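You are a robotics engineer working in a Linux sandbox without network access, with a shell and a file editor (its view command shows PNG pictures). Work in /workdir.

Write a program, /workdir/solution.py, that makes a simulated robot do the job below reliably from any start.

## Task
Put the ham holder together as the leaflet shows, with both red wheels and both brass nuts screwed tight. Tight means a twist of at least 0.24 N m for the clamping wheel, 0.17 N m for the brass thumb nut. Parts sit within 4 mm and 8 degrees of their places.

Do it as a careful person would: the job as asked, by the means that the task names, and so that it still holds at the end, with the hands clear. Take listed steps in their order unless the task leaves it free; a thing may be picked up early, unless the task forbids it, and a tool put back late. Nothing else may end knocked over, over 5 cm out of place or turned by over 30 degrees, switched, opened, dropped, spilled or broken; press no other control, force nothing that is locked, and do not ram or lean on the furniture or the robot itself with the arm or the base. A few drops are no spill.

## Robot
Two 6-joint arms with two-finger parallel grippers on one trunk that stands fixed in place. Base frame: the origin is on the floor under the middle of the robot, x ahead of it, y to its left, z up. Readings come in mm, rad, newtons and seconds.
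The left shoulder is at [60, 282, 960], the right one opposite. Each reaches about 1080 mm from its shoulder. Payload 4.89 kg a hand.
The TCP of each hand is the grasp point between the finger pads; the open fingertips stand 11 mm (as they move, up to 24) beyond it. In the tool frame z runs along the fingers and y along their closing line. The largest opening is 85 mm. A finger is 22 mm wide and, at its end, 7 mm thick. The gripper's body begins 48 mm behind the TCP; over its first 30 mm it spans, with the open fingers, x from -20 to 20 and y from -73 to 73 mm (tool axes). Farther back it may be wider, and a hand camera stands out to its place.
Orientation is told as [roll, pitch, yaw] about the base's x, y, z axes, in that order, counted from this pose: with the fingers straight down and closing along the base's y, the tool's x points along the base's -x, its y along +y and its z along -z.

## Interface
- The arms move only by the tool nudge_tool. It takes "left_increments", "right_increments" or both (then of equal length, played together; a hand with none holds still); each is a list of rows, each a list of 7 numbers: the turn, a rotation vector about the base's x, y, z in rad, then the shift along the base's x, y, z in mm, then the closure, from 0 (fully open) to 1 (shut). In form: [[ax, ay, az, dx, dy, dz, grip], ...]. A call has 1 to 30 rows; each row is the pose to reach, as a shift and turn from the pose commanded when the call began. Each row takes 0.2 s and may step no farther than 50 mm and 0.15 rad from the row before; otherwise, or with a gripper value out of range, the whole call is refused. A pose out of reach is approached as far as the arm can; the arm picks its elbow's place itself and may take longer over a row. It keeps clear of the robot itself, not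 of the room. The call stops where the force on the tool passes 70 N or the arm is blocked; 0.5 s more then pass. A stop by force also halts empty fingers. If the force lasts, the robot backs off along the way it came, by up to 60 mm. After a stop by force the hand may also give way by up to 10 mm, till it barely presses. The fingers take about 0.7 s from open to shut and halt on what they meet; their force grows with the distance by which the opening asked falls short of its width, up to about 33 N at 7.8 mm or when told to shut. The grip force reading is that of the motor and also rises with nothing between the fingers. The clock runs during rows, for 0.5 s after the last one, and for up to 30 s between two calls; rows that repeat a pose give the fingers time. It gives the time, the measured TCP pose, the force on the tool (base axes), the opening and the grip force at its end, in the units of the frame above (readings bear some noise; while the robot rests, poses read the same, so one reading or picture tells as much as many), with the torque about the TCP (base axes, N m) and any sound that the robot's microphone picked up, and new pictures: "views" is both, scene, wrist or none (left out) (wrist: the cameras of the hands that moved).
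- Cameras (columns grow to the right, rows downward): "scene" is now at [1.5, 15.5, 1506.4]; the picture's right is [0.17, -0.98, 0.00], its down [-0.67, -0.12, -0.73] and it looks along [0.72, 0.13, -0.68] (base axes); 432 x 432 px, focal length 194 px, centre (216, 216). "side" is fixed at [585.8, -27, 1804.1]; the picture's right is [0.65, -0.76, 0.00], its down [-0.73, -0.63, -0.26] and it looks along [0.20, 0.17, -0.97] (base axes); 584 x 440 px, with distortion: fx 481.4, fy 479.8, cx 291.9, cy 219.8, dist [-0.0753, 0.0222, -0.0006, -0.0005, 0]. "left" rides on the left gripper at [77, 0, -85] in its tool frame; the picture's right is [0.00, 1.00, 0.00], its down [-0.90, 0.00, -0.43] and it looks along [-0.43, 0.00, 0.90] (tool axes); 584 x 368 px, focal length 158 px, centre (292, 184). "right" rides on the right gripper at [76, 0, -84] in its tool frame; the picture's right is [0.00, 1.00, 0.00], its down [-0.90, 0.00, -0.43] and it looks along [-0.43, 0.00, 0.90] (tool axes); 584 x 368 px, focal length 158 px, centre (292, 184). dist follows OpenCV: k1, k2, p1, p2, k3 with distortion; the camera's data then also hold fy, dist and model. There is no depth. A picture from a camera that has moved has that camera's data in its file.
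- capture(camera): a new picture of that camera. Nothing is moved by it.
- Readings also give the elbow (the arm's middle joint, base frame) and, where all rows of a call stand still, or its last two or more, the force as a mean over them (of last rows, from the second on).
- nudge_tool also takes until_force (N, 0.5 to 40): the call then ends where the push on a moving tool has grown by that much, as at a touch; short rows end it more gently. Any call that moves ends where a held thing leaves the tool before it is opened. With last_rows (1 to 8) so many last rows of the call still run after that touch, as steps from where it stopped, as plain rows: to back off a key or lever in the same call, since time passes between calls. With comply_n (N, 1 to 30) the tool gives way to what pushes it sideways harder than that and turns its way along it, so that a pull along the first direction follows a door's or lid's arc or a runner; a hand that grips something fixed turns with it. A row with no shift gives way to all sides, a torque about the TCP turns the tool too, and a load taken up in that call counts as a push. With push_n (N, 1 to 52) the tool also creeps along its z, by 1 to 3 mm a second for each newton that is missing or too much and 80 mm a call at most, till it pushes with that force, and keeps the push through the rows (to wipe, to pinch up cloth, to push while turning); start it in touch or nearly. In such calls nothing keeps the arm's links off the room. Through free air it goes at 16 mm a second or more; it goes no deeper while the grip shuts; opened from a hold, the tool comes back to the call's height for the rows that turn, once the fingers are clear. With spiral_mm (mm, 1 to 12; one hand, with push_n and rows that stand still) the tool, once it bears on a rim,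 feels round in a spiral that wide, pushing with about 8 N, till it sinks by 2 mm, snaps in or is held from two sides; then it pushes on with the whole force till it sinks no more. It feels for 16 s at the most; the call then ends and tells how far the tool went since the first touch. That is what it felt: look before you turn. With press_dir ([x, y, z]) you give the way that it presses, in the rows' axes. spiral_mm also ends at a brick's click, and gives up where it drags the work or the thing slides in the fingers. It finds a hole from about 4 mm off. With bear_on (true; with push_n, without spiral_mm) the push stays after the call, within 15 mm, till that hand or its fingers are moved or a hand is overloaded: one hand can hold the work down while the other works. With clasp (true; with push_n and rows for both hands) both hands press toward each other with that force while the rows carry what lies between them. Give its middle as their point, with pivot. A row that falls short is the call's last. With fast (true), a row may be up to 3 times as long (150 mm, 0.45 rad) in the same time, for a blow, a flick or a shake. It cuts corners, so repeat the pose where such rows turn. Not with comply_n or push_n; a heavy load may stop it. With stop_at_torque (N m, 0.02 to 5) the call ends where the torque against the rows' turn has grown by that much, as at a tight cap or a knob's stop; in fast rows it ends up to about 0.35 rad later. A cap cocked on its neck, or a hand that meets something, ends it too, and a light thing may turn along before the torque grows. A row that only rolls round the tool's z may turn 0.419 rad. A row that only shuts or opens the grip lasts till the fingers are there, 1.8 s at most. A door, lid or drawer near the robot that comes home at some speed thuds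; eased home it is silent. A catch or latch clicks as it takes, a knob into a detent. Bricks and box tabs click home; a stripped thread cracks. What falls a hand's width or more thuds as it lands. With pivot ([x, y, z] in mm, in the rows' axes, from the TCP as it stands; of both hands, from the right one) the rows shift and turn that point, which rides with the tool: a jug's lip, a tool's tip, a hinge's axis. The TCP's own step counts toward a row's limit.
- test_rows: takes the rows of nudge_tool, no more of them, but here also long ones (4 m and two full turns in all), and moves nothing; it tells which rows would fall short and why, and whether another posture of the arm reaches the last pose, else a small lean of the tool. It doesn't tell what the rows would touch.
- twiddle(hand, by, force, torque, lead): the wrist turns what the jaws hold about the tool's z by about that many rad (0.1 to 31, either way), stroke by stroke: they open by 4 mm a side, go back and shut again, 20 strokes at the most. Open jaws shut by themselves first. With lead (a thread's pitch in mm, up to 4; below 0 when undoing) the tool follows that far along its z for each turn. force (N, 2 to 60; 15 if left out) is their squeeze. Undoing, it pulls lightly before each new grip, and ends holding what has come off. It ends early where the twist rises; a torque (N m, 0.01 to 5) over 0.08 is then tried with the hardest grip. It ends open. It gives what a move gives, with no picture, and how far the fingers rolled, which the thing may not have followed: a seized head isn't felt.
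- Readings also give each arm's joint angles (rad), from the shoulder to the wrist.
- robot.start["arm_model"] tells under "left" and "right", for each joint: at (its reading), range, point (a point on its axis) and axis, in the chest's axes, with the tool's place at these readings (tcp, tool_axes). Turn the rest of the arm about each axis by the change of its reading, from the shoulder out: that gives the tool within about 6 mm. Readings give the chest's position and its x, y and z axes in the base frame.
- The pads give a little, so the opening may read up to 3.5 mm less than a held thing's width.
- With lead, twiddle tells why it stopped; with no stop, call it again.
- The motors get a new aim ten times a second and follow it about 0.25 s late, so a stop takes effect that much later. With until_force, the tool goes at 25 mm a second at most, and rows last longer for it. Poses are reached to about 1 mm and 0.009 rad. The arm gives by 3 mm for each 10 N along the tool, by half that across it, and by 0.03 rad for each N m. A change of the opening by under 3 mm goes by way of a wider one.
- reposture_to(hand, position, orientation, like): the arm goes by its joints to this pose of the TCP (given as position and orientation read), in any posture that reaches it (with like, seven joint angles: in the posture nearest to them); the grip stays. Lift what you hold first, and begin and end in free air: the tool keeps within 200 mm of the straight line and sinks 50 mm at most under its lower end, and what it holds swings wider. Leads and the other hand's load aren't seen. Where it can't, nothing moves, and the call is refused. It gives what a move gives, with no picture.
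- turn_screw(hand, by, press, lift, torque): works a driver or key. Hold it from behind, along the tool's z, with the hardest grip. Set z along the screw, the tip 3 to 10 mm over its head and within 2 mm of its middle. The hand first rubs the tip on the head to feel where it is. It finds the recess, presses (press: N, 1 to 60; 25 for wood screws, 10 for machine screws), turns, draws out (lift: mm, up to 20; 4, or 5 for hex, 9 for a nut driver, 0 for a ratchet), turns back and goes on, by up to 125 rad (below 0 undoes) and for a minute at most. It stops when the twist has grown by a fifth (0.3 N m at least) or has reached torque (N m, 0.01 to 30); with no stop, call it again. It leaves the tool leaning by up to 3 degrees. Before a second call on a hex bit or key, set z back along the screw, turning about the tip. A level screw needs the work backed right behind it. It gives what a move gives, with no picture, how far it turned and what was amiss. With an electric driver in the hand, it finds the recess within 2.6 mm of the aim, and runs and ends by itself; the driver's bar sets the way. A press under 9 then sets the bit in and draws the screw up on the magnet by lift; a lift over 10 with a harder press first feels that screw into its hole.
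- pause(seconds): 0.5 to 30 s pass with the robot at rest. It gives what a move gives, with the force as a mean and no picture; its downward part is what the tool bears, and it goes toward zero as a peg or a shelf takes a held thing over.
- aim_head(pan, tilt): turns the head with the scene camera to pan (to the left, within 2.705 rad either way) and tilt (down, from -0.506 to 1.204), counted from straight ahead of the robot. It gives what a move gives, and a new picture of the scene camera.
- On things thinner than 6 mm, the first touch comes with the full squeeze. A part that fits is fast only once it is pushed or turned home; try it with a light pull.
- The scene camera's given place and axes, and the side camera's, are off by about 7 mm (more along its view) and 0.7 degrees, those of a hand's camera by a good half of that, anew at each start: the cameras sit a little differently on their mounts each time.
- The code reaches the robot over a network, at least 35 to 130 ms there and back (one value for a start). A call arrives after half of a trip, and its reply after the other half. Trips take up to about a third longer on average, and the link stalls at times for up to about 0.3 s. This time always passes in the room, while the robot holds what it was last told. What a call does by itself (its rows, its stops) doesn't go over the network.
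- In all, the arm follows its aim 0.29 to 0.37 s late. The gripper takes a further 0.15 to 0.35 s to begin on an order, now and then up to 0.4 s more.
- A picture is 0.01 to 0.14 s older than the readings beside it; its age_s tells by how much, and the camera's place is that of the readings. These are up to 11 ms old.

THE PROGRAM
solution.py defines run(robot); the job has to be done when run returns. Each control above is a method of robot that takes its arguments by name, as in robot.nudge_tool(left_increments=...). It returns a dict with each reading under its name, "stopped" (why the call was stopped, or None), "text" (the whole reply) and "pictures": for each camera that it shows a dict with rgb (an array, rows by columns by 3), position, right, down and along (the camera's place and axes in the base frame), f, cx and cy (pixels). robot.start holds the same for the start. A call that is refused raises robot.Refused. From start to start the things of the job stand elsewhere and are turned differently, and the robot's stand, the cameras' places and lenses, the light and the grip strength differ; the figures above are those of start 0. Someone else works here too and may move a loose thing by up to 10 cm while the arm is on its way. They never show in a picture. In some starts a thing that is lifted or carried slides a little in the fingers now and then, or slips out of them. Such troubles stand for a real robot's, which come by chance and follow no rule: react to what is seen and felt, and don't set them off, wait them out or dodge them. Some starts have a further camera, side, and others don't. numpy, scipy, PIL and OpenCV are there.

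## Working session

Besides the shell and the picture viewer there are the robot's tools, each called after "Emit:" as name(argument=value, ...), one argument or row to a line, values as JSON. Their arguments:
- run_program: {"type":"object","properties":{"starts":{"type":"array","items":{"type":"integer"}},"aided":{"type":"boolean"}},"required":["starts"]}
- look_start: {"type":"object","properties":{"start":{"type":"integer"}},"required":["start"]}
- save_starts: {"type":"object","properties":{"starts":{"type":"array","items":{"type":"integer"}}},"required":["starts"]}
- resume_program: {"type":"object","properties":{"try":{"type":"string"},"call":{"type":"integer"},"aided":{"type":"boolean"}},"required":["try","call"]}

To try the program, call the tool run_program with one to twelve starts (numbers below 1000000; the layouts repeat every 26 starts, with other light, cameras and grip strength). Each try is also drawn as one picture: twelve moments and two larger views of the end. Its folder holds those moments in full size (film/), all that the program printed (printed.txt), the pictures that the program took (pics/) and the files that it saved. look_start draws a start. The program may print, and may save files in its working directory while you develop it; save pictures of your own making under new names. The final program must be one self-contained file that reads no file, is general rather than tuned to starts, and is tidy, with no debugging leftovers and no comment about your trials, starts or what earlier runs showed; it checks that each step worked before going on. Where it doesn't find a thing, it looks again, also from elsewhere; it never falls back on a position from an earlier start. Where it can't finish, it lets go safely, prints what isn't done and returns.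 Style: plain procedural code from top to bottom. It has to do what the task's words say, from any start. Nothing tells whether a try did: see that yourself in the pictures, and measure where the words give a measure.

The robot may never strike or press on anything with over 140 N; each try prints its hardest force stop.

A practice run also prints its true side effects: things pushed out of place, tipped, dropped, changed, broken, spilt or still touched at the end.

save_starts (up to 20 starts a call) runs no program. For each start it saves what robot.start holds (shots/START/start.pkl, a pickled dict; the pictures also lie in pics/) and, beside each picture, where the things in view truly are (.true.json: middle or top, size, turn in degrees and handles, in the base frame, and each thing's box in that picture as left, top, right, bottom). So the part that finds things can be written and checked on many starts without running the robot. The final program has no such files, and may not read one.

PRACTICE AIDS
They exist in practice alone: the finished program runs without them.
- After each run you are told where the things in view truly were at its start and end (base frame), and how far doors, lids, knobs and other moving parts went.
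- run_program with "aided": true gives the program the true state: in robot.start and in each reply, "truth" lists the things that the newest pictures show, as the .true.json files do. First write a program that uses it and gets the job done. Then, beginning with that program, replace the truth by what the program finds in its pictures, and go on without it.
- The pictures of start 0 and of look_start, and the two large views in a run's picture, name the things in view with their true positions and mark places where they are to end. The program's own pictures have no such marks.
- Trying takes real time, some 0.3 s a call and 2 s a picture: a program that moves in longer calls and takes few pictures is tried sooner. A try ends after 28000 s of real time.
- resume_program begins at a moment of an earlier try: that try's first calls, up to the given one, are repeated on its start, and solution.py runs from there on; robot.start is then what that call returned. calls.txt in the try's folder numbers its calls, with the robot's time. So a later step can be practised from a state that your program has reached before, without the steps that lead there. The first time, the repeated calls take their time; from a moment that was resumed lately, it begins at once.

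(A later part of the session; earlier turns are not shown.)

```bash
cd /workdir && wc -l src/*.py && cat build.py hook.py x5.py && cat src/a_models.py
```

```text
  218 src/a_models.py
  209 src/b_vision.py
  268 src/c_search.py
  212 src/d_motion.py
  225 src/e_grasps.py
  308 src/f_steps.py
  156 src/g_run.py
 1596 total
import sys,glob,base64,zlib
src=''.join(open(f).read() for f in sorted(glob.glob('/workdir/src/[a-y]_*.py')))
if len(sys.argv)>1:
    src+=open('/workdir/hook.py').read()
    src+='BLOB=%r\n'%(base64.b64encode(zlib.compress(open(sys.argv[2],'rb').read())) if len(sys.argv)>2 else None)
    src+=open('/workdir/xc.py').read()+open(sys.argv[1]).read()
open('/workdir/solution.py','w').write(src);compile(src,'s','exec');print(len(src.split('\n')),'lines')


# ================================================================ DEV ONLY
import sys, pickle, base64, zlib, time as _time
np.set_printoptions(suppress=True, precision=2, linewidth=170)
KIND={'ham holder board':'board','fat dish':'dish','ham cradle':'cradle','wooden post':'post','dowel':'dowel','cross arm':'arm','hoof saddle':'saddle','clamp bar':'bar','clamping wheel':'wheel','brass thumb nut':'nut','dowel holder':'holder'}
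DEV=dict(n=0,views=[],truth=None,t0=_time.time())
def true_things(tr):
    out={}
    for t in tr:
        if t['name'] not in KIND: continue
        k=KIND[t['name']];n=k
        if k in('wheel','nut'): n=k+('2' if k+'1' in out else '1')
        T=flat(*t['centre'][:2],t['foot_top_z'][0],np.radians(t['yaw']))
        if k=='arm':T=T@flat(10.5,0,0)
        out[n]=thing(k,T)
    return out
def trace(*words):
    print(f"[{DEV['n']} t={state['readings']['time_s']:.0f} r={_time.time()-DEV['t0']:.0f}]",*[round(float(w),2) if isinstance(w,(float,np.floating)) else w for w in words],file=TRACE,flush=True)
report=trace
LOG=open('calls.log','w');TRACE=open('trace.txt','w')
class Spy:
    def __init__(s,r): s.r=r; s.start=r.start; s.Refused=r.Refused
    def __getattr__(s,name):
        def f(**kw):
            DEV['n']+=1
            rep=getattr(s.r,name)(**kw)
            if rep.get('truth'): DEV['truth']=rep['truth']
            if name!='capture':
                h='right' if 'right_increments' in kw else 'left';rows=kw.get(h+'_increments',[[0]*7])
                LOG.write(f"{DEV['n']} {rep['time_s']:.1f} {name[:5]} {h[0]} n={len(rows)} {np.array(rows[-1])} {({k:v for k,v in kw.items() if 'increments' not in k})} -> {np.array(rep[h+'_position'])} {np.degrees(rep[h+'_orientation'])} F{np.array(rep[h+'_ft_force'])} T{np.array(rep[h+'_torque'])} gap {rep[h+'_finger_gap']} {rep[h+'_grip_force']} {(rep.get('stopped') or '')[:70]}\n");LOG.flush()
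            if name=='capture':
                c=kw['camera'];p=dict(rep['pictures'][c]);rgb=p.pop('rgb')
                DEV['views'].append(dict(n=DEV['n'],cam=c,pic=p,png=cv2.imencode('.png',rgb)[1].tobytes(),gap=state['readings'].get(c+'_finger_gap'),things=pickle.dumps(things),cal=pickle.dumps((state.get('correction'),state.get('table'))),truth=rep.get('truth')))
            elif (rep.get("stopped") and "as much as was asked" not in rep["stopped"] and "torque grew" not in rep["stopped"]) or name in('twiddle',) or "push_n" in kw:
                print('     >>',name,{k:v for k,v in kw.items() if 'increments' not in k},'|',(rep.get('stopped') or '').replace('the commanded pose now lies on the row\'s line, as far along as the tool got','')[:200],file=TRACE)
            if rep.get('sound'): print('     >> SOUND',DEV['n'],rep['sound'],file=TRACE)
            return rep
        return f
def checkpoint(tag):
    sys.stdout.flush()
    st={k:v for k,v in state.items() if k not in('robot','readings','views')}
    pickle.dump((st,things,DEV['n']),open(f'cp_{tag}.pkl','wb'));trace('CHECKPOINT',tag,DEV['n'])
def restore(robot,blob):
    st,th,n=pickle.loads(zlib.decompress(base64.b64decode(blob)));state.update(st);things.update(th);DEV['n']=n
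    state['robot']=Spy(robot);state['readings']=dict(robot.start)
    if 'left_position' not in robot.start: state['readings'].update(robot.pause(seconds=0.5));DEV['n']+=1
def dump():
    pickle.dump((DEV['views'],state['mount']),open('views.pkl','wb'))
def run(robot):
    try:
        if BLOB: restore(robot,BLOB)
        else:
            begin(Spy(robot));survey();checkpoint('0')
        for k,job in enumerate(STEPS):
            if not things[job['name']]['fitted']:
                do_step(job);checkpoint(str(k+1))
        park("left");print("ALL DONE",[round(t['twist'],2) for t in things.values() if 'twist' in t])
    except Exception as e:
        import traceback;traceback.print_exc(file=TRACE);print('FAILED',repr(e))
    finally: dump();TRACE.flush()
"""Put the ham holder together as its leaflet shows.

The hand cameras are calibrated on the parts themselves, and every part is located by fitting
its edge model to the pictures: on the table, in the fingers and again once it is in place.
The left hand does the fitting with its fingers upright. The board is slid to where that hand
reaches all of it, and parts that lie out of its reach are first brought nearer.

Lengths are in mm, angles in rad, poses are 4 x 4 matrices in the base frame.
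"""
from functools import lru_cache
from itertools import product

import cv2
import numpy as np
from scipy.fft import irfft2, rfft2
from scipy.ndimage import distance_transform_edt
from scipy.spatial import ConvexHull, cKDTree
from scipy.spatial.transform import Rotation


# ---------------------------------------------------------------- geometry

def pose(xyz=(0, 0, 0), turn=(0, 0, 0)):
    T = np.eye(4)
    T[:3, :3] = Rotation.from_rotvec(turn).as_matrix()
    T[:3, 3] = xyz
    return T


def flat(x, y, z, yaw=0.0):
    return pose((x, y, z), (0, 0, yaw))


def moved(T, points):
    return np.asarray(points, float) @ T[:3, :3].T + T[:3, 3]


def inv(T):
    return np.linalg.inv(T)


def yaw_of(T):
    return np.arctan2(T[1, 0] - T[0, 1], T[0, 0] + T[1, 1])


def tilt_of(T):
    return np.arccos(np.clip(T[2, 2], -1, 1))


def turn_of(T):
    return Rotation.from_matrix(T[:3, :3]).as_rotvec()


def wrap(angle, period=2 * np.pi):
    return (angle + period / 2) % period - period / 2


def length(v):
    return np.linalg.norm(v, axis=-1)


def unit(v):
    return v / (length(v)[..., None] + 1e-12)


# ---------------------------------------------------------------- shapes of the parts

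def box(x0, x1, y0, y1, z0, z1):
    return np.array([(x, y, z) for x in (x0, x1) for y in (y0, y1) for z in (z0, z1)], float)


def ring(r, z, x=0.0, y=0.0, n=24):
    a = np.arange(n) * 2 * np.pi / n
    return np.c_[x + r * np.cos(a), y + r * np.sin(a), np.full(n, float(z))]


def peg(r, z0, z1, x=0.0, y=0.0, chamfer=0.0, n=24):
    rings = [ring(r, z0, x, y, n), ring(r, z1 - chamfer, x, y, n), ring(r - chamfer, z1, x, y, n)]
    return np.vstack(rings)


def mirrored(half_width, corners):
    """A (y, z) profile drawn out along x, and its mirror image."""
    return [np.array([(x, side * y, z) for x in (-half_width, half_width) for y, z in corners], float)
            for side in (1, -1)]


def planes_of(points):
    return np.unique(ConvexHull(points).equations.round(6), axis=0)


def depth_in(planes, points):
    """How far points lie inside a convex solid; below 0 they are outside."""
    return -(points @ planes[:, :3].T + planes[:, 3]).max(1)


def hull_edges(points, spacing):
    """Samples along a convex solid's edges: place, tangent, both face normals, spacing."""
    hull = ConvexHull(points)
    rows = []
    for i, (corners, others) in enumerate(zip(hull.simplices, hull.neighbors)):
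        for k, j in enumerate(others):
            a, b = hull.equations[i, :3], hull.equations[j, :3]
            if i < j and a @ b < 0.9999:
                p, q = points[np.delete(corners, k)]
                n = max(1, int(length(q - p) / spacing))
                rows += [[*(p + (q - p) * (m + 0.5) / n), *unit(q - p), *a, *b, length(q - p) / n]
                         for m in range(n)]
    return np.array(rows)


def hull_skin(points, spacing):
    """Evenly strewn samples of a convex solid's surface: place and normal."""
    hull = ConvexHull(points)
    a, b, c = points[hull.simplices].transpose(1, 0, 2)
    area = np.cumsum(length(np.cross(b - a, c - a)) / 2)
    k = np.arange(max(12, int(area[-1] / spacing ** 2))) + 0.5
    face = np.searchsorted(area, k / len(k) * area[-1])
    u, v = np.sqrt(k * 0.7549 % 1)[:, None], (k * 0.5698 % 1)[:, None]
    return np.c_[a[face] * (1 - u) + b[face] * u * (1 - v) + c[face] * u * v, hull.equations[face, :3]]


def shape(colour, pieces, studs=(), rims=(), period=2 * np.pi, spacing=2.0, hollow=False):
    """The model of a part, from convex pieces, studs on them and the rims (r, z, x, y) of holes.

    period is the turn about its upright axis after which it looks the same. A hollow part is open
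    within its last rim.
    """
    solids = [*pieces, *studs]
    planes = [planes_of(s) for s in solids]
    edges, skin = [], []
    for i, solid in enumerate(solids):
        e = hull_edges(solid, spacing if i < len(pieces) else 2.0)
        s = hull_skin(solid, 1.5 * spacing if i < len(pieces) else 4.0)
        for other in planes[:i] + planes[i + 1:]:
            e = e[depth_in(other, e[:, :3]) < -0.01]
            s = s[depth_in(other, s[:, :3]) < -0.01]
        edges.append(e)
        skin.append(s)
    for r, z, x, y in rims:
        n = int(max(12, np.pi * r))
        up = np.tile([0.0, 0.0, 1.0 if z > 0 else -1.0], (n, 1))
        tangent = np.cross(up, ring(1, 0, n=n))
        edges.append(np.c_[ring(r, z, x, y, n), tangent, up, 0 * up, np.full(n, 2 * np.pi * r / n)])
    corners = np.vstack(solids)
    cloud = np.vstack([corners] + [s[:, :3] for s in skin])
    if hollow:
        cloud[length(cloud[:, :2]) < rims[-1][0], 2] = 0
    return dict(colour=colour, period=period, planes=planes, solids=solids, hollow=hollow, edges=np.vstack(edges),
                skin=np.vstack(skin[:len(pieces)]), cloud=cloud, corners=corners[ConvexHull(corners).vertices],
                radius=length(corners[:, :2]).max(), height=corners[:, 2].max())


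# Each part has its origin in its underside; on the board, all x axes point to the rod's end.
BOARD_TOP, BOSS_X, STUD_TOP, POST_X, ROD_TOP = 24.0, -115.0, 45.0, 140.0, 169.0
HOLE_X, ARM_STUD_X, ARM_STUD_Y, ARM_STUD_TOP = 25.0, -50.0, 60.0, 64.0
DOWEL_IN_HOLDER, ROUND = 4.0, 1e-6

SHAPES = {
    "board": shape(
        "wood", [np.vstack([box(-200 + i, 200 - i, -75 + i, 75 - i, 4.3 + z, BOARD_TOP - z)
                            for i, z in ((0, 3), (0.88, 0.88), (3, 0))])],
        studs=[box(BOSS_X - 9.8, BOSS_X + 9.8, -9.8, 9.8, BOARD_TOP, 29.5),
               peg(3.9, 29.5, STUD_TOP, BOSS_X, chamfer=0.7, n=16),
               peg(6, BOARD_TOP, 38, POST_X - HOLE_X, chamfer=1, n=16),
               peg(4, BOARD_TOP, ROD_TOP, POST_X + HOLE_X, chamfer=0.7, n=16)], spacing=4.0),
    "dish": shape("grey", [np.vstack([ring(58, 0, n=64), ring(66, 17, n=64)])],
                  rims=[(15, 3, 0, 0), (62.5, 17, 0, 0)], period=ROUND, spacing=3.0, hollow=True),
    "cradle": shape(
        "black", [*mirrored(20, [(10.9, 0), (10.9, 4), (42, 0), (42, 4)]),
                  *mirrored(20, [(42, 0), (42, 4), (76, 42), (76, 46)]),
                  box(10.9, 20, -10.9, 10.9, 0, 4), box(-20, -10.9, -10.9, 10.9, 0, 4)], period=np.pi),
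    "wheel": shape("red", [peg(17, 6.7, 20, n=48), peg(13.6, 0, 6.7, n=36)], rims=[(4.45, 20, 0, 0)], period=ROUND),
    "nut": shape("brass", [peg(12.1, 5.3, 16, n=36), peg(8.6, 0, 5.3)], rims=[(3.4, 16, 0, 0)], period=ROUND),
    "holder": shape("white", [box(-20, 20, -20, 20, 0, 20)], period=np.pi / 2),
    "dowel": shape("wood", [peg(6, 0, 32, chamfer=1)], period=ROUND, spacing=1.5),
    "post": shape("wood", [box(-45, 45, -20, 20, 0, 110)],
                  rims=[(6.4, 110, -HOLE_X, 0), (4.65, 110, HOLE_X, 0)], spacing=2.5),
    "arm": shape(
        "brown", [box(-34, 45, -20, 20, 0, 20), box(-66, -34, -75, 75, 0, 20)],
        studs=[peg(2.9, 20, ARM_STUD_TOP, ARM_STUD_X, y, chamfer=0.5, n=12) for y in (-ARM_STUD_Y, ARM_STUD_Y)],
        rims=[(6.35, 20, -HOLE_X, 0), (4.6, 20, HOLE_X, 0)]),
    "saddle": shape("wood", mirrored(14, [(0, 0), (0, 10), (36, 26), (75, 26), (75, 0)]),
                    rims=[(3.55, 26, 0, -ARM_STUD_Y), (3.55, 26, 0, ARM_STUD_Y)], period=np.pi),
    "bar": shape(
        "black", [box(-14, 14, -16, 16, 16, 21), *mirrored(14, [(16, 16), (16, 21), (36, 0), (36, 5)]),
                  *mirrored(14, [(36, 0), (36, 5), (75, 0), (75, 5)])],
        rims=[(3.6, 5, 0, -ARM_STUD_Y), (3.6, 5, 0, ARM_STUD_Y)], period=np.pi),
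}


def tip_reach(gap):
    """How far the fingertips stand beyond the TCP."""
    return float(np.interp(gap, [0, 12, 25, 38.5, 51.4, 68.2, 85.3], [24, 24.4, 24, 22.8, 20.8, 16.8, 11.2]))


def finger_solids(gap):
    """Convex solids that hold the fingers, their links and the gripper's front: what its camera sees of it.

    The hand's frame lies in the TCP, with z up along the gripper, y along the closing line
    and the camera toward -x.
    """
    tip, g, crank = -tip_reach(gap), gap / 2, 0.8 * (1 - gap / 85) - 0.12
    y, z = 30.6 + 32 * np.cos(crank), 83.5 - 32 * np.sin(crank)
    knuckle = box(-20, 20, g - 3, g + 31, tip + 52, tip + 62)
    finger = [np.vstack([box(-11, 11, g, g + 7.5, tip, tip + 38), box(-8, 8, g, g + 14, tip + 18, tip + 38)]),
              np.vstack([box(-14, 14, g, g + 22, tip + 38, tip + 42), knuckle]),
              np.vstack([knuckle, box(-20, 20, 14, 48, 52, 95)]),
              np.vstack([box(-13, 13, g + 20, g + 31, tip + 50, tip + 62), box(-13, 13, 30, y + 9, z - 8, z + 9)])]
    return [*finger, *(s * (1, -1, 1) for s in finger), box(-20, 20, -30, 30, 48, 95)]


@lru_cache(maxsize=None)
def hand_model(gap):
    """The fingers with the gripper's body, the box on its back, the camera and the wrist."""
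    solids = [*finger_solids(gap), peg(41, 88, 150, n=12), box(0, 56, -22, 22, 72, 122),
              box(-102, 0, -24, 24, 68, 128), peg(48, 150, 290, n=12)]
    return dict(planes=[planes_of(s) for s in solids], corners=np.vstack(solids))
```

```bash
cd /workdir && cat src/b_vision.py src/c_search.py
```

```text
# ---------------------------------------------------------------- what the program knows

HANDS = ("left", "right")
NOMINAL_TABLE = 740.0
state = {}       # robot, newest readings, table height, camera mounts, map of the table
things = {}      # name -> dict(kind, T, hand that holds it or None, fitted)


def thing(kind, T):
    return dict(kind=kind, T=T, hand=None, fitted=False, astray=False)


def assembly():
    return [own for own in things.values() if own["fitted"]]


# ---------------------------------------------------------------- pictures

def camera_pose(picture):
    T = pose(picture["position"])
    T[:3, :3] = Rotation.from_matrix(np.c_[picture["right"], picture["down"], picture["along"]]).as_matrix()
    return T


def make_view(hand, picture, gap):
    told = camera_pose(picture)
    return dict(hand=hand, told=told, pose=told @ inv(state["mount"][hand]), gap=gap, f=picture["f"],
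                centre=np.array([picture["cx"], picture["cy"]]) - 0.5,
                rgb=cv2.GaussianBlur(picture["rgb"].astype(np.float32), (0, 0), 0.6),
                fingers=[planes_of(solid) for solid in finger_solids(gap)])


def camera_of(view):
    return view["told"] @ state["correction"][view["hand"]]


def project(view, points):
    """Pixels of points, and whether they lie within the picture."""
    local = moved(inv(camera_of(view)), points)
    pixel = view["centre"] + view["f"] * local[..., :2] / np.maximum(local[..., 2:], 1.0)
    size = np.array(view["rgb"].shape[1::-1])
    return pixel, (local[..., 2] > 20) & (pixel > 2).all(-1) & (pixel < size - 3).all(-1)


def sample(image, pixels):
    pixels = np.asarray(pixels, np.float32)
    if pixels.ndim == 2:
        return sample(image, pixels[:, None])[:, 0]
    return cv2.remap(image, pixels[..., 0], pixels[..., 1], cv2.INTER_LINEAR, borderMode=cv2.BORDER_REPLICATE)


def behind(points, eye, solids, margin):
    """Which points the solids, grown by margin, hide from the eye."""
    hidden = np.zeros(len(points), bool)
    for planes in solids:
        a = points @ planes[:, :3].T + planes[:, 3] - margin
        b = planes[:, :3] @ eye + planes[:, 3] - margin
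        s = a / (a - b + 1e-12)
        enters = np.where((a > 0) & (b <= 0), s, 0).max(1)
        leaves = np.where((a <= 0) & (b > 0), s, 1).min(1)
        hidden |= (enters < leaves) & ~((a > 0) & (b > 0)).any(1)
    return hidden


def in_sight(view, points, own, others):
    """Which points of the thing own are in the picture and not hidden by it, the fingers or others."""
    eye = camera_of(view)[:3, 3]
    seen = project(view, points)[1]
    if not seen.any():
        return seen
    aim = unit(points[seen] - eye)
    index = np.flatnonzero(seen)
    blockers = [(view["pose"], view["fingers"], 1.0)]
    for other in [own] + [o for o in others if o is not own]:
        model = SHAPES[other["kind"]]
        middle = moved(other["T"], [0, 0, model["height"] / 2]) - eye
        near = length(np.cross(aim, middle)).min() < np.hypot(model["radius"], model["height"] / 2)
        if near and not (model["hollow"] and (other is own or own["fitted"] or own["hand"])):
            blockers.append((other["T"], model["planes"], -0.15 if other is own else -0.5))
    for T, solids, margin in blockers:
        index = index[~behind(moved(inv(T), points[index]), moved(inv(T), eye), solids, margin)]
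    seen[:] = False
    seen[index] = True
    return seen


def visible_edges(view, own, others):
    """The edge samples of a thing that show in a view: rows of its model, and which are outline."""
    edges = SHAPES[own["kind"]]["edges"]
    to_eye = moved(inv(own["T"]), camera_of(view)[:3, 3]) - edges[:, :3]
    a, b = (to_eye * edges[:, 6:9]).sum(1), (to_eye * edges[:, 9:12]).sum(1)
    rim = ~edges[:, 9:12].any(1)
    outline = np.where(rim, a > 0, a * b < 0)
    crease = (a > 0) & (b > 0) & ((edges[:, 6:9] * edges[:, 9:12]).sum(1) < 0.75)
    index = np.flatnonzero(outline | crease)
    index = index[in_sight(view, moved(own["T"], edges[index, :3]), own, others)]
    edges, outline = edges[index], outline[index]
    if outline.any() and not outline.all():
        pixel = project(view, moved(own["T"], edges[:, :3]))[0]
        apart = outline | (cKDTree(pixel[outline]).query(pixel)[0] > 3)
        edges, outline = edges[apart], outline[apart]
    return edges, outline


def match_edges(view, own, edges, span):
    """For each edge sample, the picture's edge found across it within about span pixels."""
    points = moved(own["T"], edges[:, :3])
    pixel = project(view, points)[0]
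    step = project(view, points + 0.1 * edges[:, 3:6] @ own["T"][:3, :3].T)[0] - pixel
    along = unit(step)
    across = np.c_[-along[:, 1], along[:, 0]]
    s = np.arange(-span - 1.5, span + 1.51, 0.25)
    line = pixel[:, None] + s[:, None] * across[:, None]
    profile = sum(sample(view["rgb"], line + w * along[:, None]) for w in (-0.8, 0, 0.8)) / 3
    slope, s = length(profile[:, 4:] - profile[:, :-4]), s[2:-2]
    peak = (slope[:, 1:-1] >= slope[:, 2:]) & (slope[:, 1:-1] > slope[:, :-2])
    merit = peak * np.minimum(slope[:, 1:-1], 60) * np.exp(-0.5 * (s[1:-1] / span) ** 2)
    best = merit.argmax(1) + 1
    contrast = slope[np.arange(len(best)), best] * (merit.max(1) > 0)
    share = np.clip(slope - 0.7 * contrast[:, None], 0, None) * (abs(s - s[best, None]) < 1.01)
    offset = (share * s).sum(1) / (share.sum(1) + 1e-9)
    extent = np.minimum(length(step) * 10 * edges[:, 12], 3.0)
    return dict(points=points, across=across, offset=offset, extent=extent,
                sure=np.clip((contrast - 4) / 16, 0, 1))


def slopes(view, match, frame):
    """Change of the matched samples' offsets as they shift along and turn about the axes of frame."""
    camera = camera_of(view)
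    local = moved(inv(camera), match["points"])
    n = match["across"]
    grad = np.c_[n, -(n * local[:, :2]).sum(1) / local[:, 2]] * view["f"] / local[:, 2:]
    grad = grad @ camera[:3, :3].T @ frame[:3, :3]
    return np.c_[grad, np.cross(moved(inv(frame), match["points"]), grad)]


def robust_step(J, offset, weight, stiffness, strain, scale):
    """Weighted least squares that discounts outliers, with springs to a first guess."""
    x = np.zeros(J.shape[1])
    for _ in range(8):
        w = weight / (1 + ((offset - J @ x) / scale) ** 2)
        H = J.T @ (J * w[:, None]) + np.diag(stiffness)
        x = np.linalg.solve(H, J.T @ (w * offset) - stiffness * strain)
    return x


LYING = (30, 30, 0.01, 1e-4, 1e-4, 0.5)      # freedom of a thing that lies flat: x, y, z and the turns
PLAY = (0.4, 0.4, 1e-3, 1e-5, 1e-5, 0.008)   # that of a part on its pins


def fit(group, views, freedom=LYING, frame=None, spans=(6, 4, 2.5, 1.5, 1.5), focus=np.inf):
    """Move things as one till their edges meet those in the views; returns the share of outline found.

    freedom tells how far they may shift along and turn about the axes of frame. Edges farther
    than focus from its origin count less.
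    """
    frame = pose(group[0]["T"][:3, 3]) if frame is None else frame
    stiffness, strain = 1 / np.array(freedom, float) ** 2, np.zeros(6)
    quality = 0.0
    for span in spans:
        rows = []
        for view, own in product(views, group):
            edges, outline = visible_edges(view, own, things.values())
            if len(edges) > 3:
                m = match_edges(view, own, edges, span)
                nearness = 1 / (1 + (length(m["points"] - frame[:3, 3]) / focus) ** 3)
                rows.append(np.c_[slopes(view, m, frame), m["offset"], m["sure"], m["extent"], outline, nearness])
        if not rows:
            return 0.0
        rows = np.vstack(rows)
        J, (offset, sure, extent, outline, nearness) = rows[:, :6], rows[:, 6:].T
        x = robust_step(J, offset, sure * extent * nearness * (0.3 + 0.7 * outline), stiffness, strain, span / 3.5)
        strain += x
        for own in group:
            own["T"] = frame @ pose(x[:3], x[3:]) @ inv(frame) @ own["T"]
        found = (abs(offset - J @ x) < 0.9) * np.minimum(2 * sure, 1)
        quality = (found * extent * outline).sum() / ((extent * outline).sum() + 5)
    return quality


def calibrate(views, spans):
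    """Fit the cameras' mounts, the table's height and the places of all things to the views at once."""
    lying = [own for own in things.values() if own["kind"] != "dowel"]
    size = 13 + 3 * len(lying)
    stiffness = 1 / np.array(2 * [6, 6, 10, 0.02, 0.02, 0.02] + [30] + len(lying) * [30, 30, 0.5]) ** 2
    strain = np.zeros(size)
    for span in spans:
        rows = []
        for view in views:
            first = 6 * HANDS.index(view["hand"])
            for k, own in enumerate(lying):
                edges, outline = visible_edges(view, own, things.values())
                if len(edges) > 3:
                    m = match_edges(view, own, edges, span)
                    J = np.zeros((len(edges), size))
                    J[:, first:first + 6] = -slopes(view, m, camera_of(view))
                    J[:, [13 + 3 * k, 14 + 3 * k, 12, 15 + 3 * k]] = \
                        slopes(view, m, pose(own["T"][:3, 3]))[:, [0, 1, 2, 5]]
                    rows.append(np.c_[J, m["offset"], m["sure"] * m["extent"] * (0.3 + 0.7 * outline)])
        rows = np.vstack(rows)
        x = robust_step(rows[:, :size], rows[:, -2], rows[:, -1], stiffness, strain, span / 3.5)
        strain[:13] += x[:13]
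        for hand, dx in zip(HANDS, x[:12].reshape(2, 6)):
            state["correction"][hand] = state["correction"][hand] @ pose(dx[:3], dx[3:])
        state["table"] += x[12]
        for own, (dx, dy, turn) in zip(lying, x[13:].reshape(-1, 3)):
            own["T"] = pose((dx, dy, x[12])) @ own["T"] @ flat(0, 0, 0, turn)


# ---------------------------------------------------------------- searching by colour

CELL = 3.0
MAP_X, MAP_Y = 520 + CELL * np.arange(240), -510 + CELL * np.arange(480)
MAP = np.dstack([*np.meshgrid(MAP_X, MAP_Y, indexing="ij"), np.zeros((len(MAP_X), len(MAP_Y)))])


def ramp(value, start, end):
    return np.clip((value - start) / (end - start), 0, 1)


def paint(view, corners, mask):
    """Mark in mask what a convex solid covers in the picture."""
    pixel, inside = project(view, corners)
    if inside.any():
        cv2.fillConvexPoly(mask, cv2.convexHull(np.clip(pixel, -3000, 3000).astype(np.int32)), 1)


def colours_of(view):
    """How well each pixel matches each colour, judged against the blue of the table."""
    if "colours" not in view:
        rgb = view["rgb"]
        blue = rgb[(rgb[..., 2] > 1.25 * rgb[..., 0]) & (rgb[..., 2] > 40)]
        if len(blue) > 3000:
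            state["blue"][view["hand"]] = np.median(blue, 0)
        r, g, b = np.log((rgb + 8) / (state["blue"][view["hand"]] + 8)).transpose(2, 0, 1).astype(np.float32)
        warm, green, light = r - b, g - (r + b) / 2, (r + g + b) / 3
        neutral, tinted = ramp(warm, 0.12, 0.25) * ramp(warm, 0.75, 0.6), ramp(warm, 0.5, 0.7)
        glare = ramp(rgb[..., :2].min(-1), 215, 245)
        hand = np.zeros(rgb.shape[:2], np.uint8)
        for solid in finger_solids(view["gap"]):
            paint(view, moved(view["pose"], np.minimum(solid, (99, 99, 80))), hand)
        view["colours"] = dict(
            table=ramp(warm, 0.22, 0.12) * ramp(abs(green), 0.12, 0.06),
            black=neutral * ramp(light, 0.25, -0.1), grey=neutral * ramp(light, -0.35, -0.05),
            white=neutral * ramp(light, 0, 0.25), red=ramp(green, -0.1, -0.2),
            wood=tinted * ramp(green, 0, 0.03) * ramp(green, 0.22, 0.15),
            brown=tinted * ramp(green, 0.04, 0.01) * ramp(green, -0.16, -0.1),
            brass=np.maximum(ramp(warm, 0.3, 0.5) * ramp(green, 0.08, 0.15), 0.7 * glare),
            open=1 - hand.astype(np.float32))
    return view["colours"]


def on_level(view, image, z):
    """A picture as it falls on the map at height z, and how much each cell of that counts."""
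    camera = camera_of(view)
    if "weight" not in view:
        ray = MAP + (0, 0, state["table"]) - camera[:3, 3]
        steep = np.clip(-100 * ray[..., 2] / (ray ** 2).sum(-1), 0, 1)
        view["weight"] = (steep ** 2 * (ray @ camera[:3, 2] > 20)).astype(np.float32)
    lens = np.c_[np.eye(3)[:, :2] * view["f"], [*view["centre"], 1]]
    cells = np.array([[0, CELL, MAP_X[0]], [CELL, 0, MAP_Y[0]], [0, 0, z], [0, 0, 1]])
    shown, seen = (cv2.warpPerspective(np.float32(layer), lens @ inv(camera)[:3] @ cells, MAP.shape[1::-1],
                                       flags=cv2.INTER_LINEAR | cv2.WARP_INVERSE_MAP)
                   for layer in (image, colours_of(view)["open"]))
    return shown, seen * view["weight"]


def covered_by(view, known):
    """The pixels of a view that these things cover."""
    mask = np.zeros(view["rgb"].shape[:2], np.uint8)
    for own in known:
        for solid in SHAPES[own["kind"]]["solids"]:
            paint(view, moved(own["T"], solid), mask)
    return cv2.dilate(mask, np.ones((3, 3)))


ALIKE = {"wood": "wood brass", "white": "white grey brass", "grey": "grey white black brass",
         "black": "black grey", "brown": "brown wood", "red": "red", "brass": "brass"}


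def unexplained(view, colour, own):
    """Where a view shows a colour that none of the other known things accounts for."""
    alike = [o for o in things.values() if o is not own and colour in ALIKE[SHAPES[o["kind"]]["colour"]]]
    return colours_of(view)[colour] * (1 - covered_by(view, alike))


def top_view(model, T, x, y):
    """The height of a model's top over points of the map; -inf beside it."""
    top = np.full(x.shape, -np.inf)
    for planes in model["planes"]:
        a, b, c, d = (planes @ inv(T)).T[..., None, None]
        z = -(a * x + b * y + d) / np.where(abs(c) < 1e-6, 1e-6, c)
        upper, lower = np.where(c > -1e-6, z, np.inf).min(0), np.where(c <= -1e-6, z, -np.inf).max(0)
        top = np.maximum(top, np.where(upper > lower, upper, -np.inf))
    return top


def candidates(own, views, rest, count=3):
    """The likeliest poses of a thing that lies as rest does, by its colour and its shape from above."""
    model = SHAPES[own["kind"]]
    radius = length(moved(rest, model["corners"])[:, :2]).max()
    cells = int(radius / CELL) + 5
    x, y = np.mgrid[-cells:cells + 1, -cells:cells + 1] * CELL
    top = np.maximum(top_view(model, rest, x, y), 0).astype(np.float32)
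    around = cv2.dilate(top, np.ones((9, 9))) * (cv2.dilate(top, np.ones((3, 3))) == 0)
    weights = (top > 0) / (top > 0).sum() - 0.6 * (around > 0) / (around > 0).sum()
    level = np.round((top + around) / 8) * 8
    images = [unexplained(view, model["colour"], own) for view in views]
    layers = []
    for z in np.unique(level):
        if abs(weights[level == z]).sum() > 0.03:
            shown, weight = np.stack([on_level(v, image, z) for v, image in zip(views, images)], 1)
            layer = (shown * weight).sum(0) / (weight.sum(0) + 0.003)
            layers.append((rfft2(layer), np.float32(weights * (level == z))))
    period = model["period"] if tilt_of(rest) < 0.1 else 2 * np.pi
    yaws = np.arange(0, period, min(0.4, 12 / radius))
    scores = []
    for yaw in yaws:
        turn = cv2.getRotationMatrix2D((cells, cells), np.degrees(yaw), 1)
        spectrum = sum(layer * rfft2(cv2.warpAffine(kernel, turn, kernel.shape), MAP.shape[:2]).conj()
                       for layer, kernel in layers)
        scores.append(np.roll(irfft2(spectrum), (cells, cells), (0, 1)))
    score, best_yaw = np.max(scores, 0) * state["over_table"], yaws[np.argmax(scores, 0)]
    found = []
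    for _ in range(count):
        cell = np.unravel_index(score.argmax(), score.shape)
        found.append((score[cell], flat(*MAP[cell][:2], 0, best_yaw[cell]) @ rest))
        score[length(MAP - MAP[cell]) < min(radius, 25)] = 0
    return found


def colour_share(own, views):
    """The share of a thing's surface, as the views see it, that has its colour."""
    model = SHAPES[own["kind"]]
    skin = model["skin"][::len(model["skin"]) // 300 + 1]
    points, normals = moved(own["T"], skin[:, :3]), skin[:, 3:] @ own["T"][:3, :3].T
    shown = [np.zeros(4)]
    for view in views:
        facing = points[(unit(camera_of(view)[:3, 3] - points) * normals).sum(1) > 0.3]
        pixel = project(view, facing[in_sight(view, facing, own, things.values())])[0]
        if len(pixel):
            shown.append(sample(colours_of(view)[model["colour"]], pixel))
    return np.concatenate(shown).mean()


def freedom_of(own):
    standing_round = SHAPES[own["kind"]]["period"] == ROUND and abs(own["T"][2, 2]) > 0.9
    return LYING[:5] + (1e-4,) if standing_round else LYING


def best_views(own, views, count=3):
    """The views that show most of a thing."""
    corners = moved(own["T"], SHAPES[own["kind"]]["corners"])

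    def worth(view):
        return project(view, corners)[1].mean() / length(camera_of(view)[:3, 3] - own["T"][:3, 3])

    return sorted(views, key=worth)[-count:]


def locate(own, views, rests):
    """Find a thing anywhere on the table; returns how well the best pose matches, from 0 to 1."""
    found = sorted((c for rest in rests for c in candidates(own, views, rest)), key=lambda c: -c[0])
    best = (0.0, own["T"])
    for score, T in found[:5]:
        if score > max(0.15, 0.7 * found[0][0]):
            for flip in (0, np.pi) if own["kind"] in ("board", "post") else (0,):
                own["T"] = T @ flat(0, 0, 0, flip)
                quality = fit([own], best_views(own, views), freedom_of(own))
                best = max(best, (0.7 * quality + 0.3 * score, own["T"]), key=lambda b: b[0])
    own["T"] = best[1]
    return best[0]


FOUND = 0.65


def shown_well(own, view):
    """Whether a view shows most of a thing from near by."""
    skin = SHAPES[own["kind"]]["skin"]
    points = moved(own["T"], skin[::len(skin) // 60 + 1, :3])
    near = length(camera_of(view)[:3, 3] - own["T"][:3, 3]) < 380
    return near and in_sight(view, points, own, things.values()).mean() > 0.3 and project(view, points)[1].mean() > 0.9


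def search(own, views):
    """Find a thing that has gone astray; whatever sits on or in it has gone with it."""
    before, dowel = own["T"], things["dowel"]
    riders = [o for o in things.values() if o is not own and (o["fitted"] and own["kind"] == "board"
              or o is dowel and own["kind"] == "holder" and length((dowel["T"] - before)[:3, 3]) < 8)]
    if own is dowel:
        own["T"] = raised(things["holder"]["T"], DOWEL_IN_HOLDER)
        quality = fit([own], best_views(own, views), freedom_of(own), spans=(3, 2, 1.5)) + 0.2
    else:
        quality = locate(own, views, [flat(0, 0, state["table"])])
    trace("  search", own["kind"], quality, before[:3, 3], own["T"][:3, 3])
    own["astray"] = quality < FOUND
    if own["astray"]:
        own["T"] = before
    for rider in riders:
        rider["T"] = own["T"] @ inv(before) @ rider["T"]


def review(views):
    """Check the loose things that the views show well, and search the views for those that are gone."""
    for own in things.values():
        if not (own["hand"] or own["fitted"] or own["astray"] or own["kind"] == "dowel"):
            showing, before = [view for view in views if shown_well(own, view)], own["T"]
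            if showing:
                quality = fit([own], best_views(own, showing, 2), freedom_of(own), spans=(3, 1.5))
                own.update(astray=quality < 0.4, T=before)
                if quality < 0.6: trace("  review", own["kind"], quality)
    for own in things.values():
        if own["astray"] and not own["hand"]:
            search(own, views)


# ---------------------------------------------------------------- the map of the table

def bare_table(views):
    """The cells of the map where any of the views shows the table itself."""
    bare = np.zeros(MAP.shape[:2], bool)
    for view in views:
        shown, weight = on_level(view, cv2.erode(colours_of(view)["table"], np.ones((2, 2))), state["table"])
        bare |= (shown > 0.7) & (weight > 0.004)
    return bare


def largest_patch(mask):
    """The rectangle round the largest connected patch of a mask."""
    count, labels, stats, _ = cv2.connectedComponentsWithStats(np.uint8(mask))
    patch = np.zeros(mask.shape, np.uint8)
    if count > 1:
        cells = cv2.findNonZero(np.uint8(labels == 1 + stats[1:, cv2.CC_STAT_AREA].argmax()))
        cv2.fillConvexPoly(patch, np.int32(cv2.boxPoints(cv2.minAreaRect(cells)).round()), 1)
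    return patch > 0


def map_the_table(views):
    solid = cv2.morphologyEx(np.uint8(bare_table(views)), cv2.MORPH_OPEN, np.ones((5, 5)))
    state["over_table"] = largest_patch(solid)


def map_the_leaflet(views):
    """Take the large patch of the table that something other than a part hides for a steep heap."""
    masks = [cv2.dilate(covered_by(view, things.values()), np.ones((5, 5))) for view in views]
    hidden, weight = np.stack([on_level(view, mask, state["table"]) for view, mask in zip(views, masks)], 1)
    behind_part = np.take_along_axis(hidden, weight.argmax(0)[None], 0)[0] > 0.5
    unknown = state["over_table"] & ~bare_table(views) & ~behind_part
    heap = largest_patch(cv2.morphologyEx(np.uint8(unknown), cv2.MORPH_OPEN, np.ones((9, 9))))
    height = np.minimum(4 * distance_transform_edt(heap) * CELL, 300)
    state["clear"] = state["over_table"] & ~heap
    state["leaflet"] = (MAP + (state["table"] + height)[..., None] * (0, 0, 1))[::3, ::3][heap[::3, ::3]]


def footprint(own):
    mask = np.zeros(MAP.shape[:2], np.uint8)
    for solid in SHAPES[own["kind"]]["solids"]:
        cells = (moved(own["T"], solid)[:, 1::-1] - MAP[0, 0, 1::-1]) / CELL
        cv2.fillConvexPoly(mask, cv2.convexHull(np.round(cells).astype(np.int32)), 1)
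    return mask > 0


def at_map(image, points):
    cells = np.round((points[..., :2] - MAP[0, 0, :2]) / CELL).astype(int)
    return image[np.clip(cells[..., 0], 0, len(MAP_X) - 1), np.clip(cells[..., 1], 0, len(MAP_Y) - 1)]


def free_space(*without):
    """For each cell of the map, the distance to the table's edge or to the nearest thing."""
    free = state["clear"].copy()
    for own in things.values():
        if not own["hand"] and not any(own is other for other in without):
            free &= ~footprint(own)
    return distance_transform_edt(free) * CELL
```

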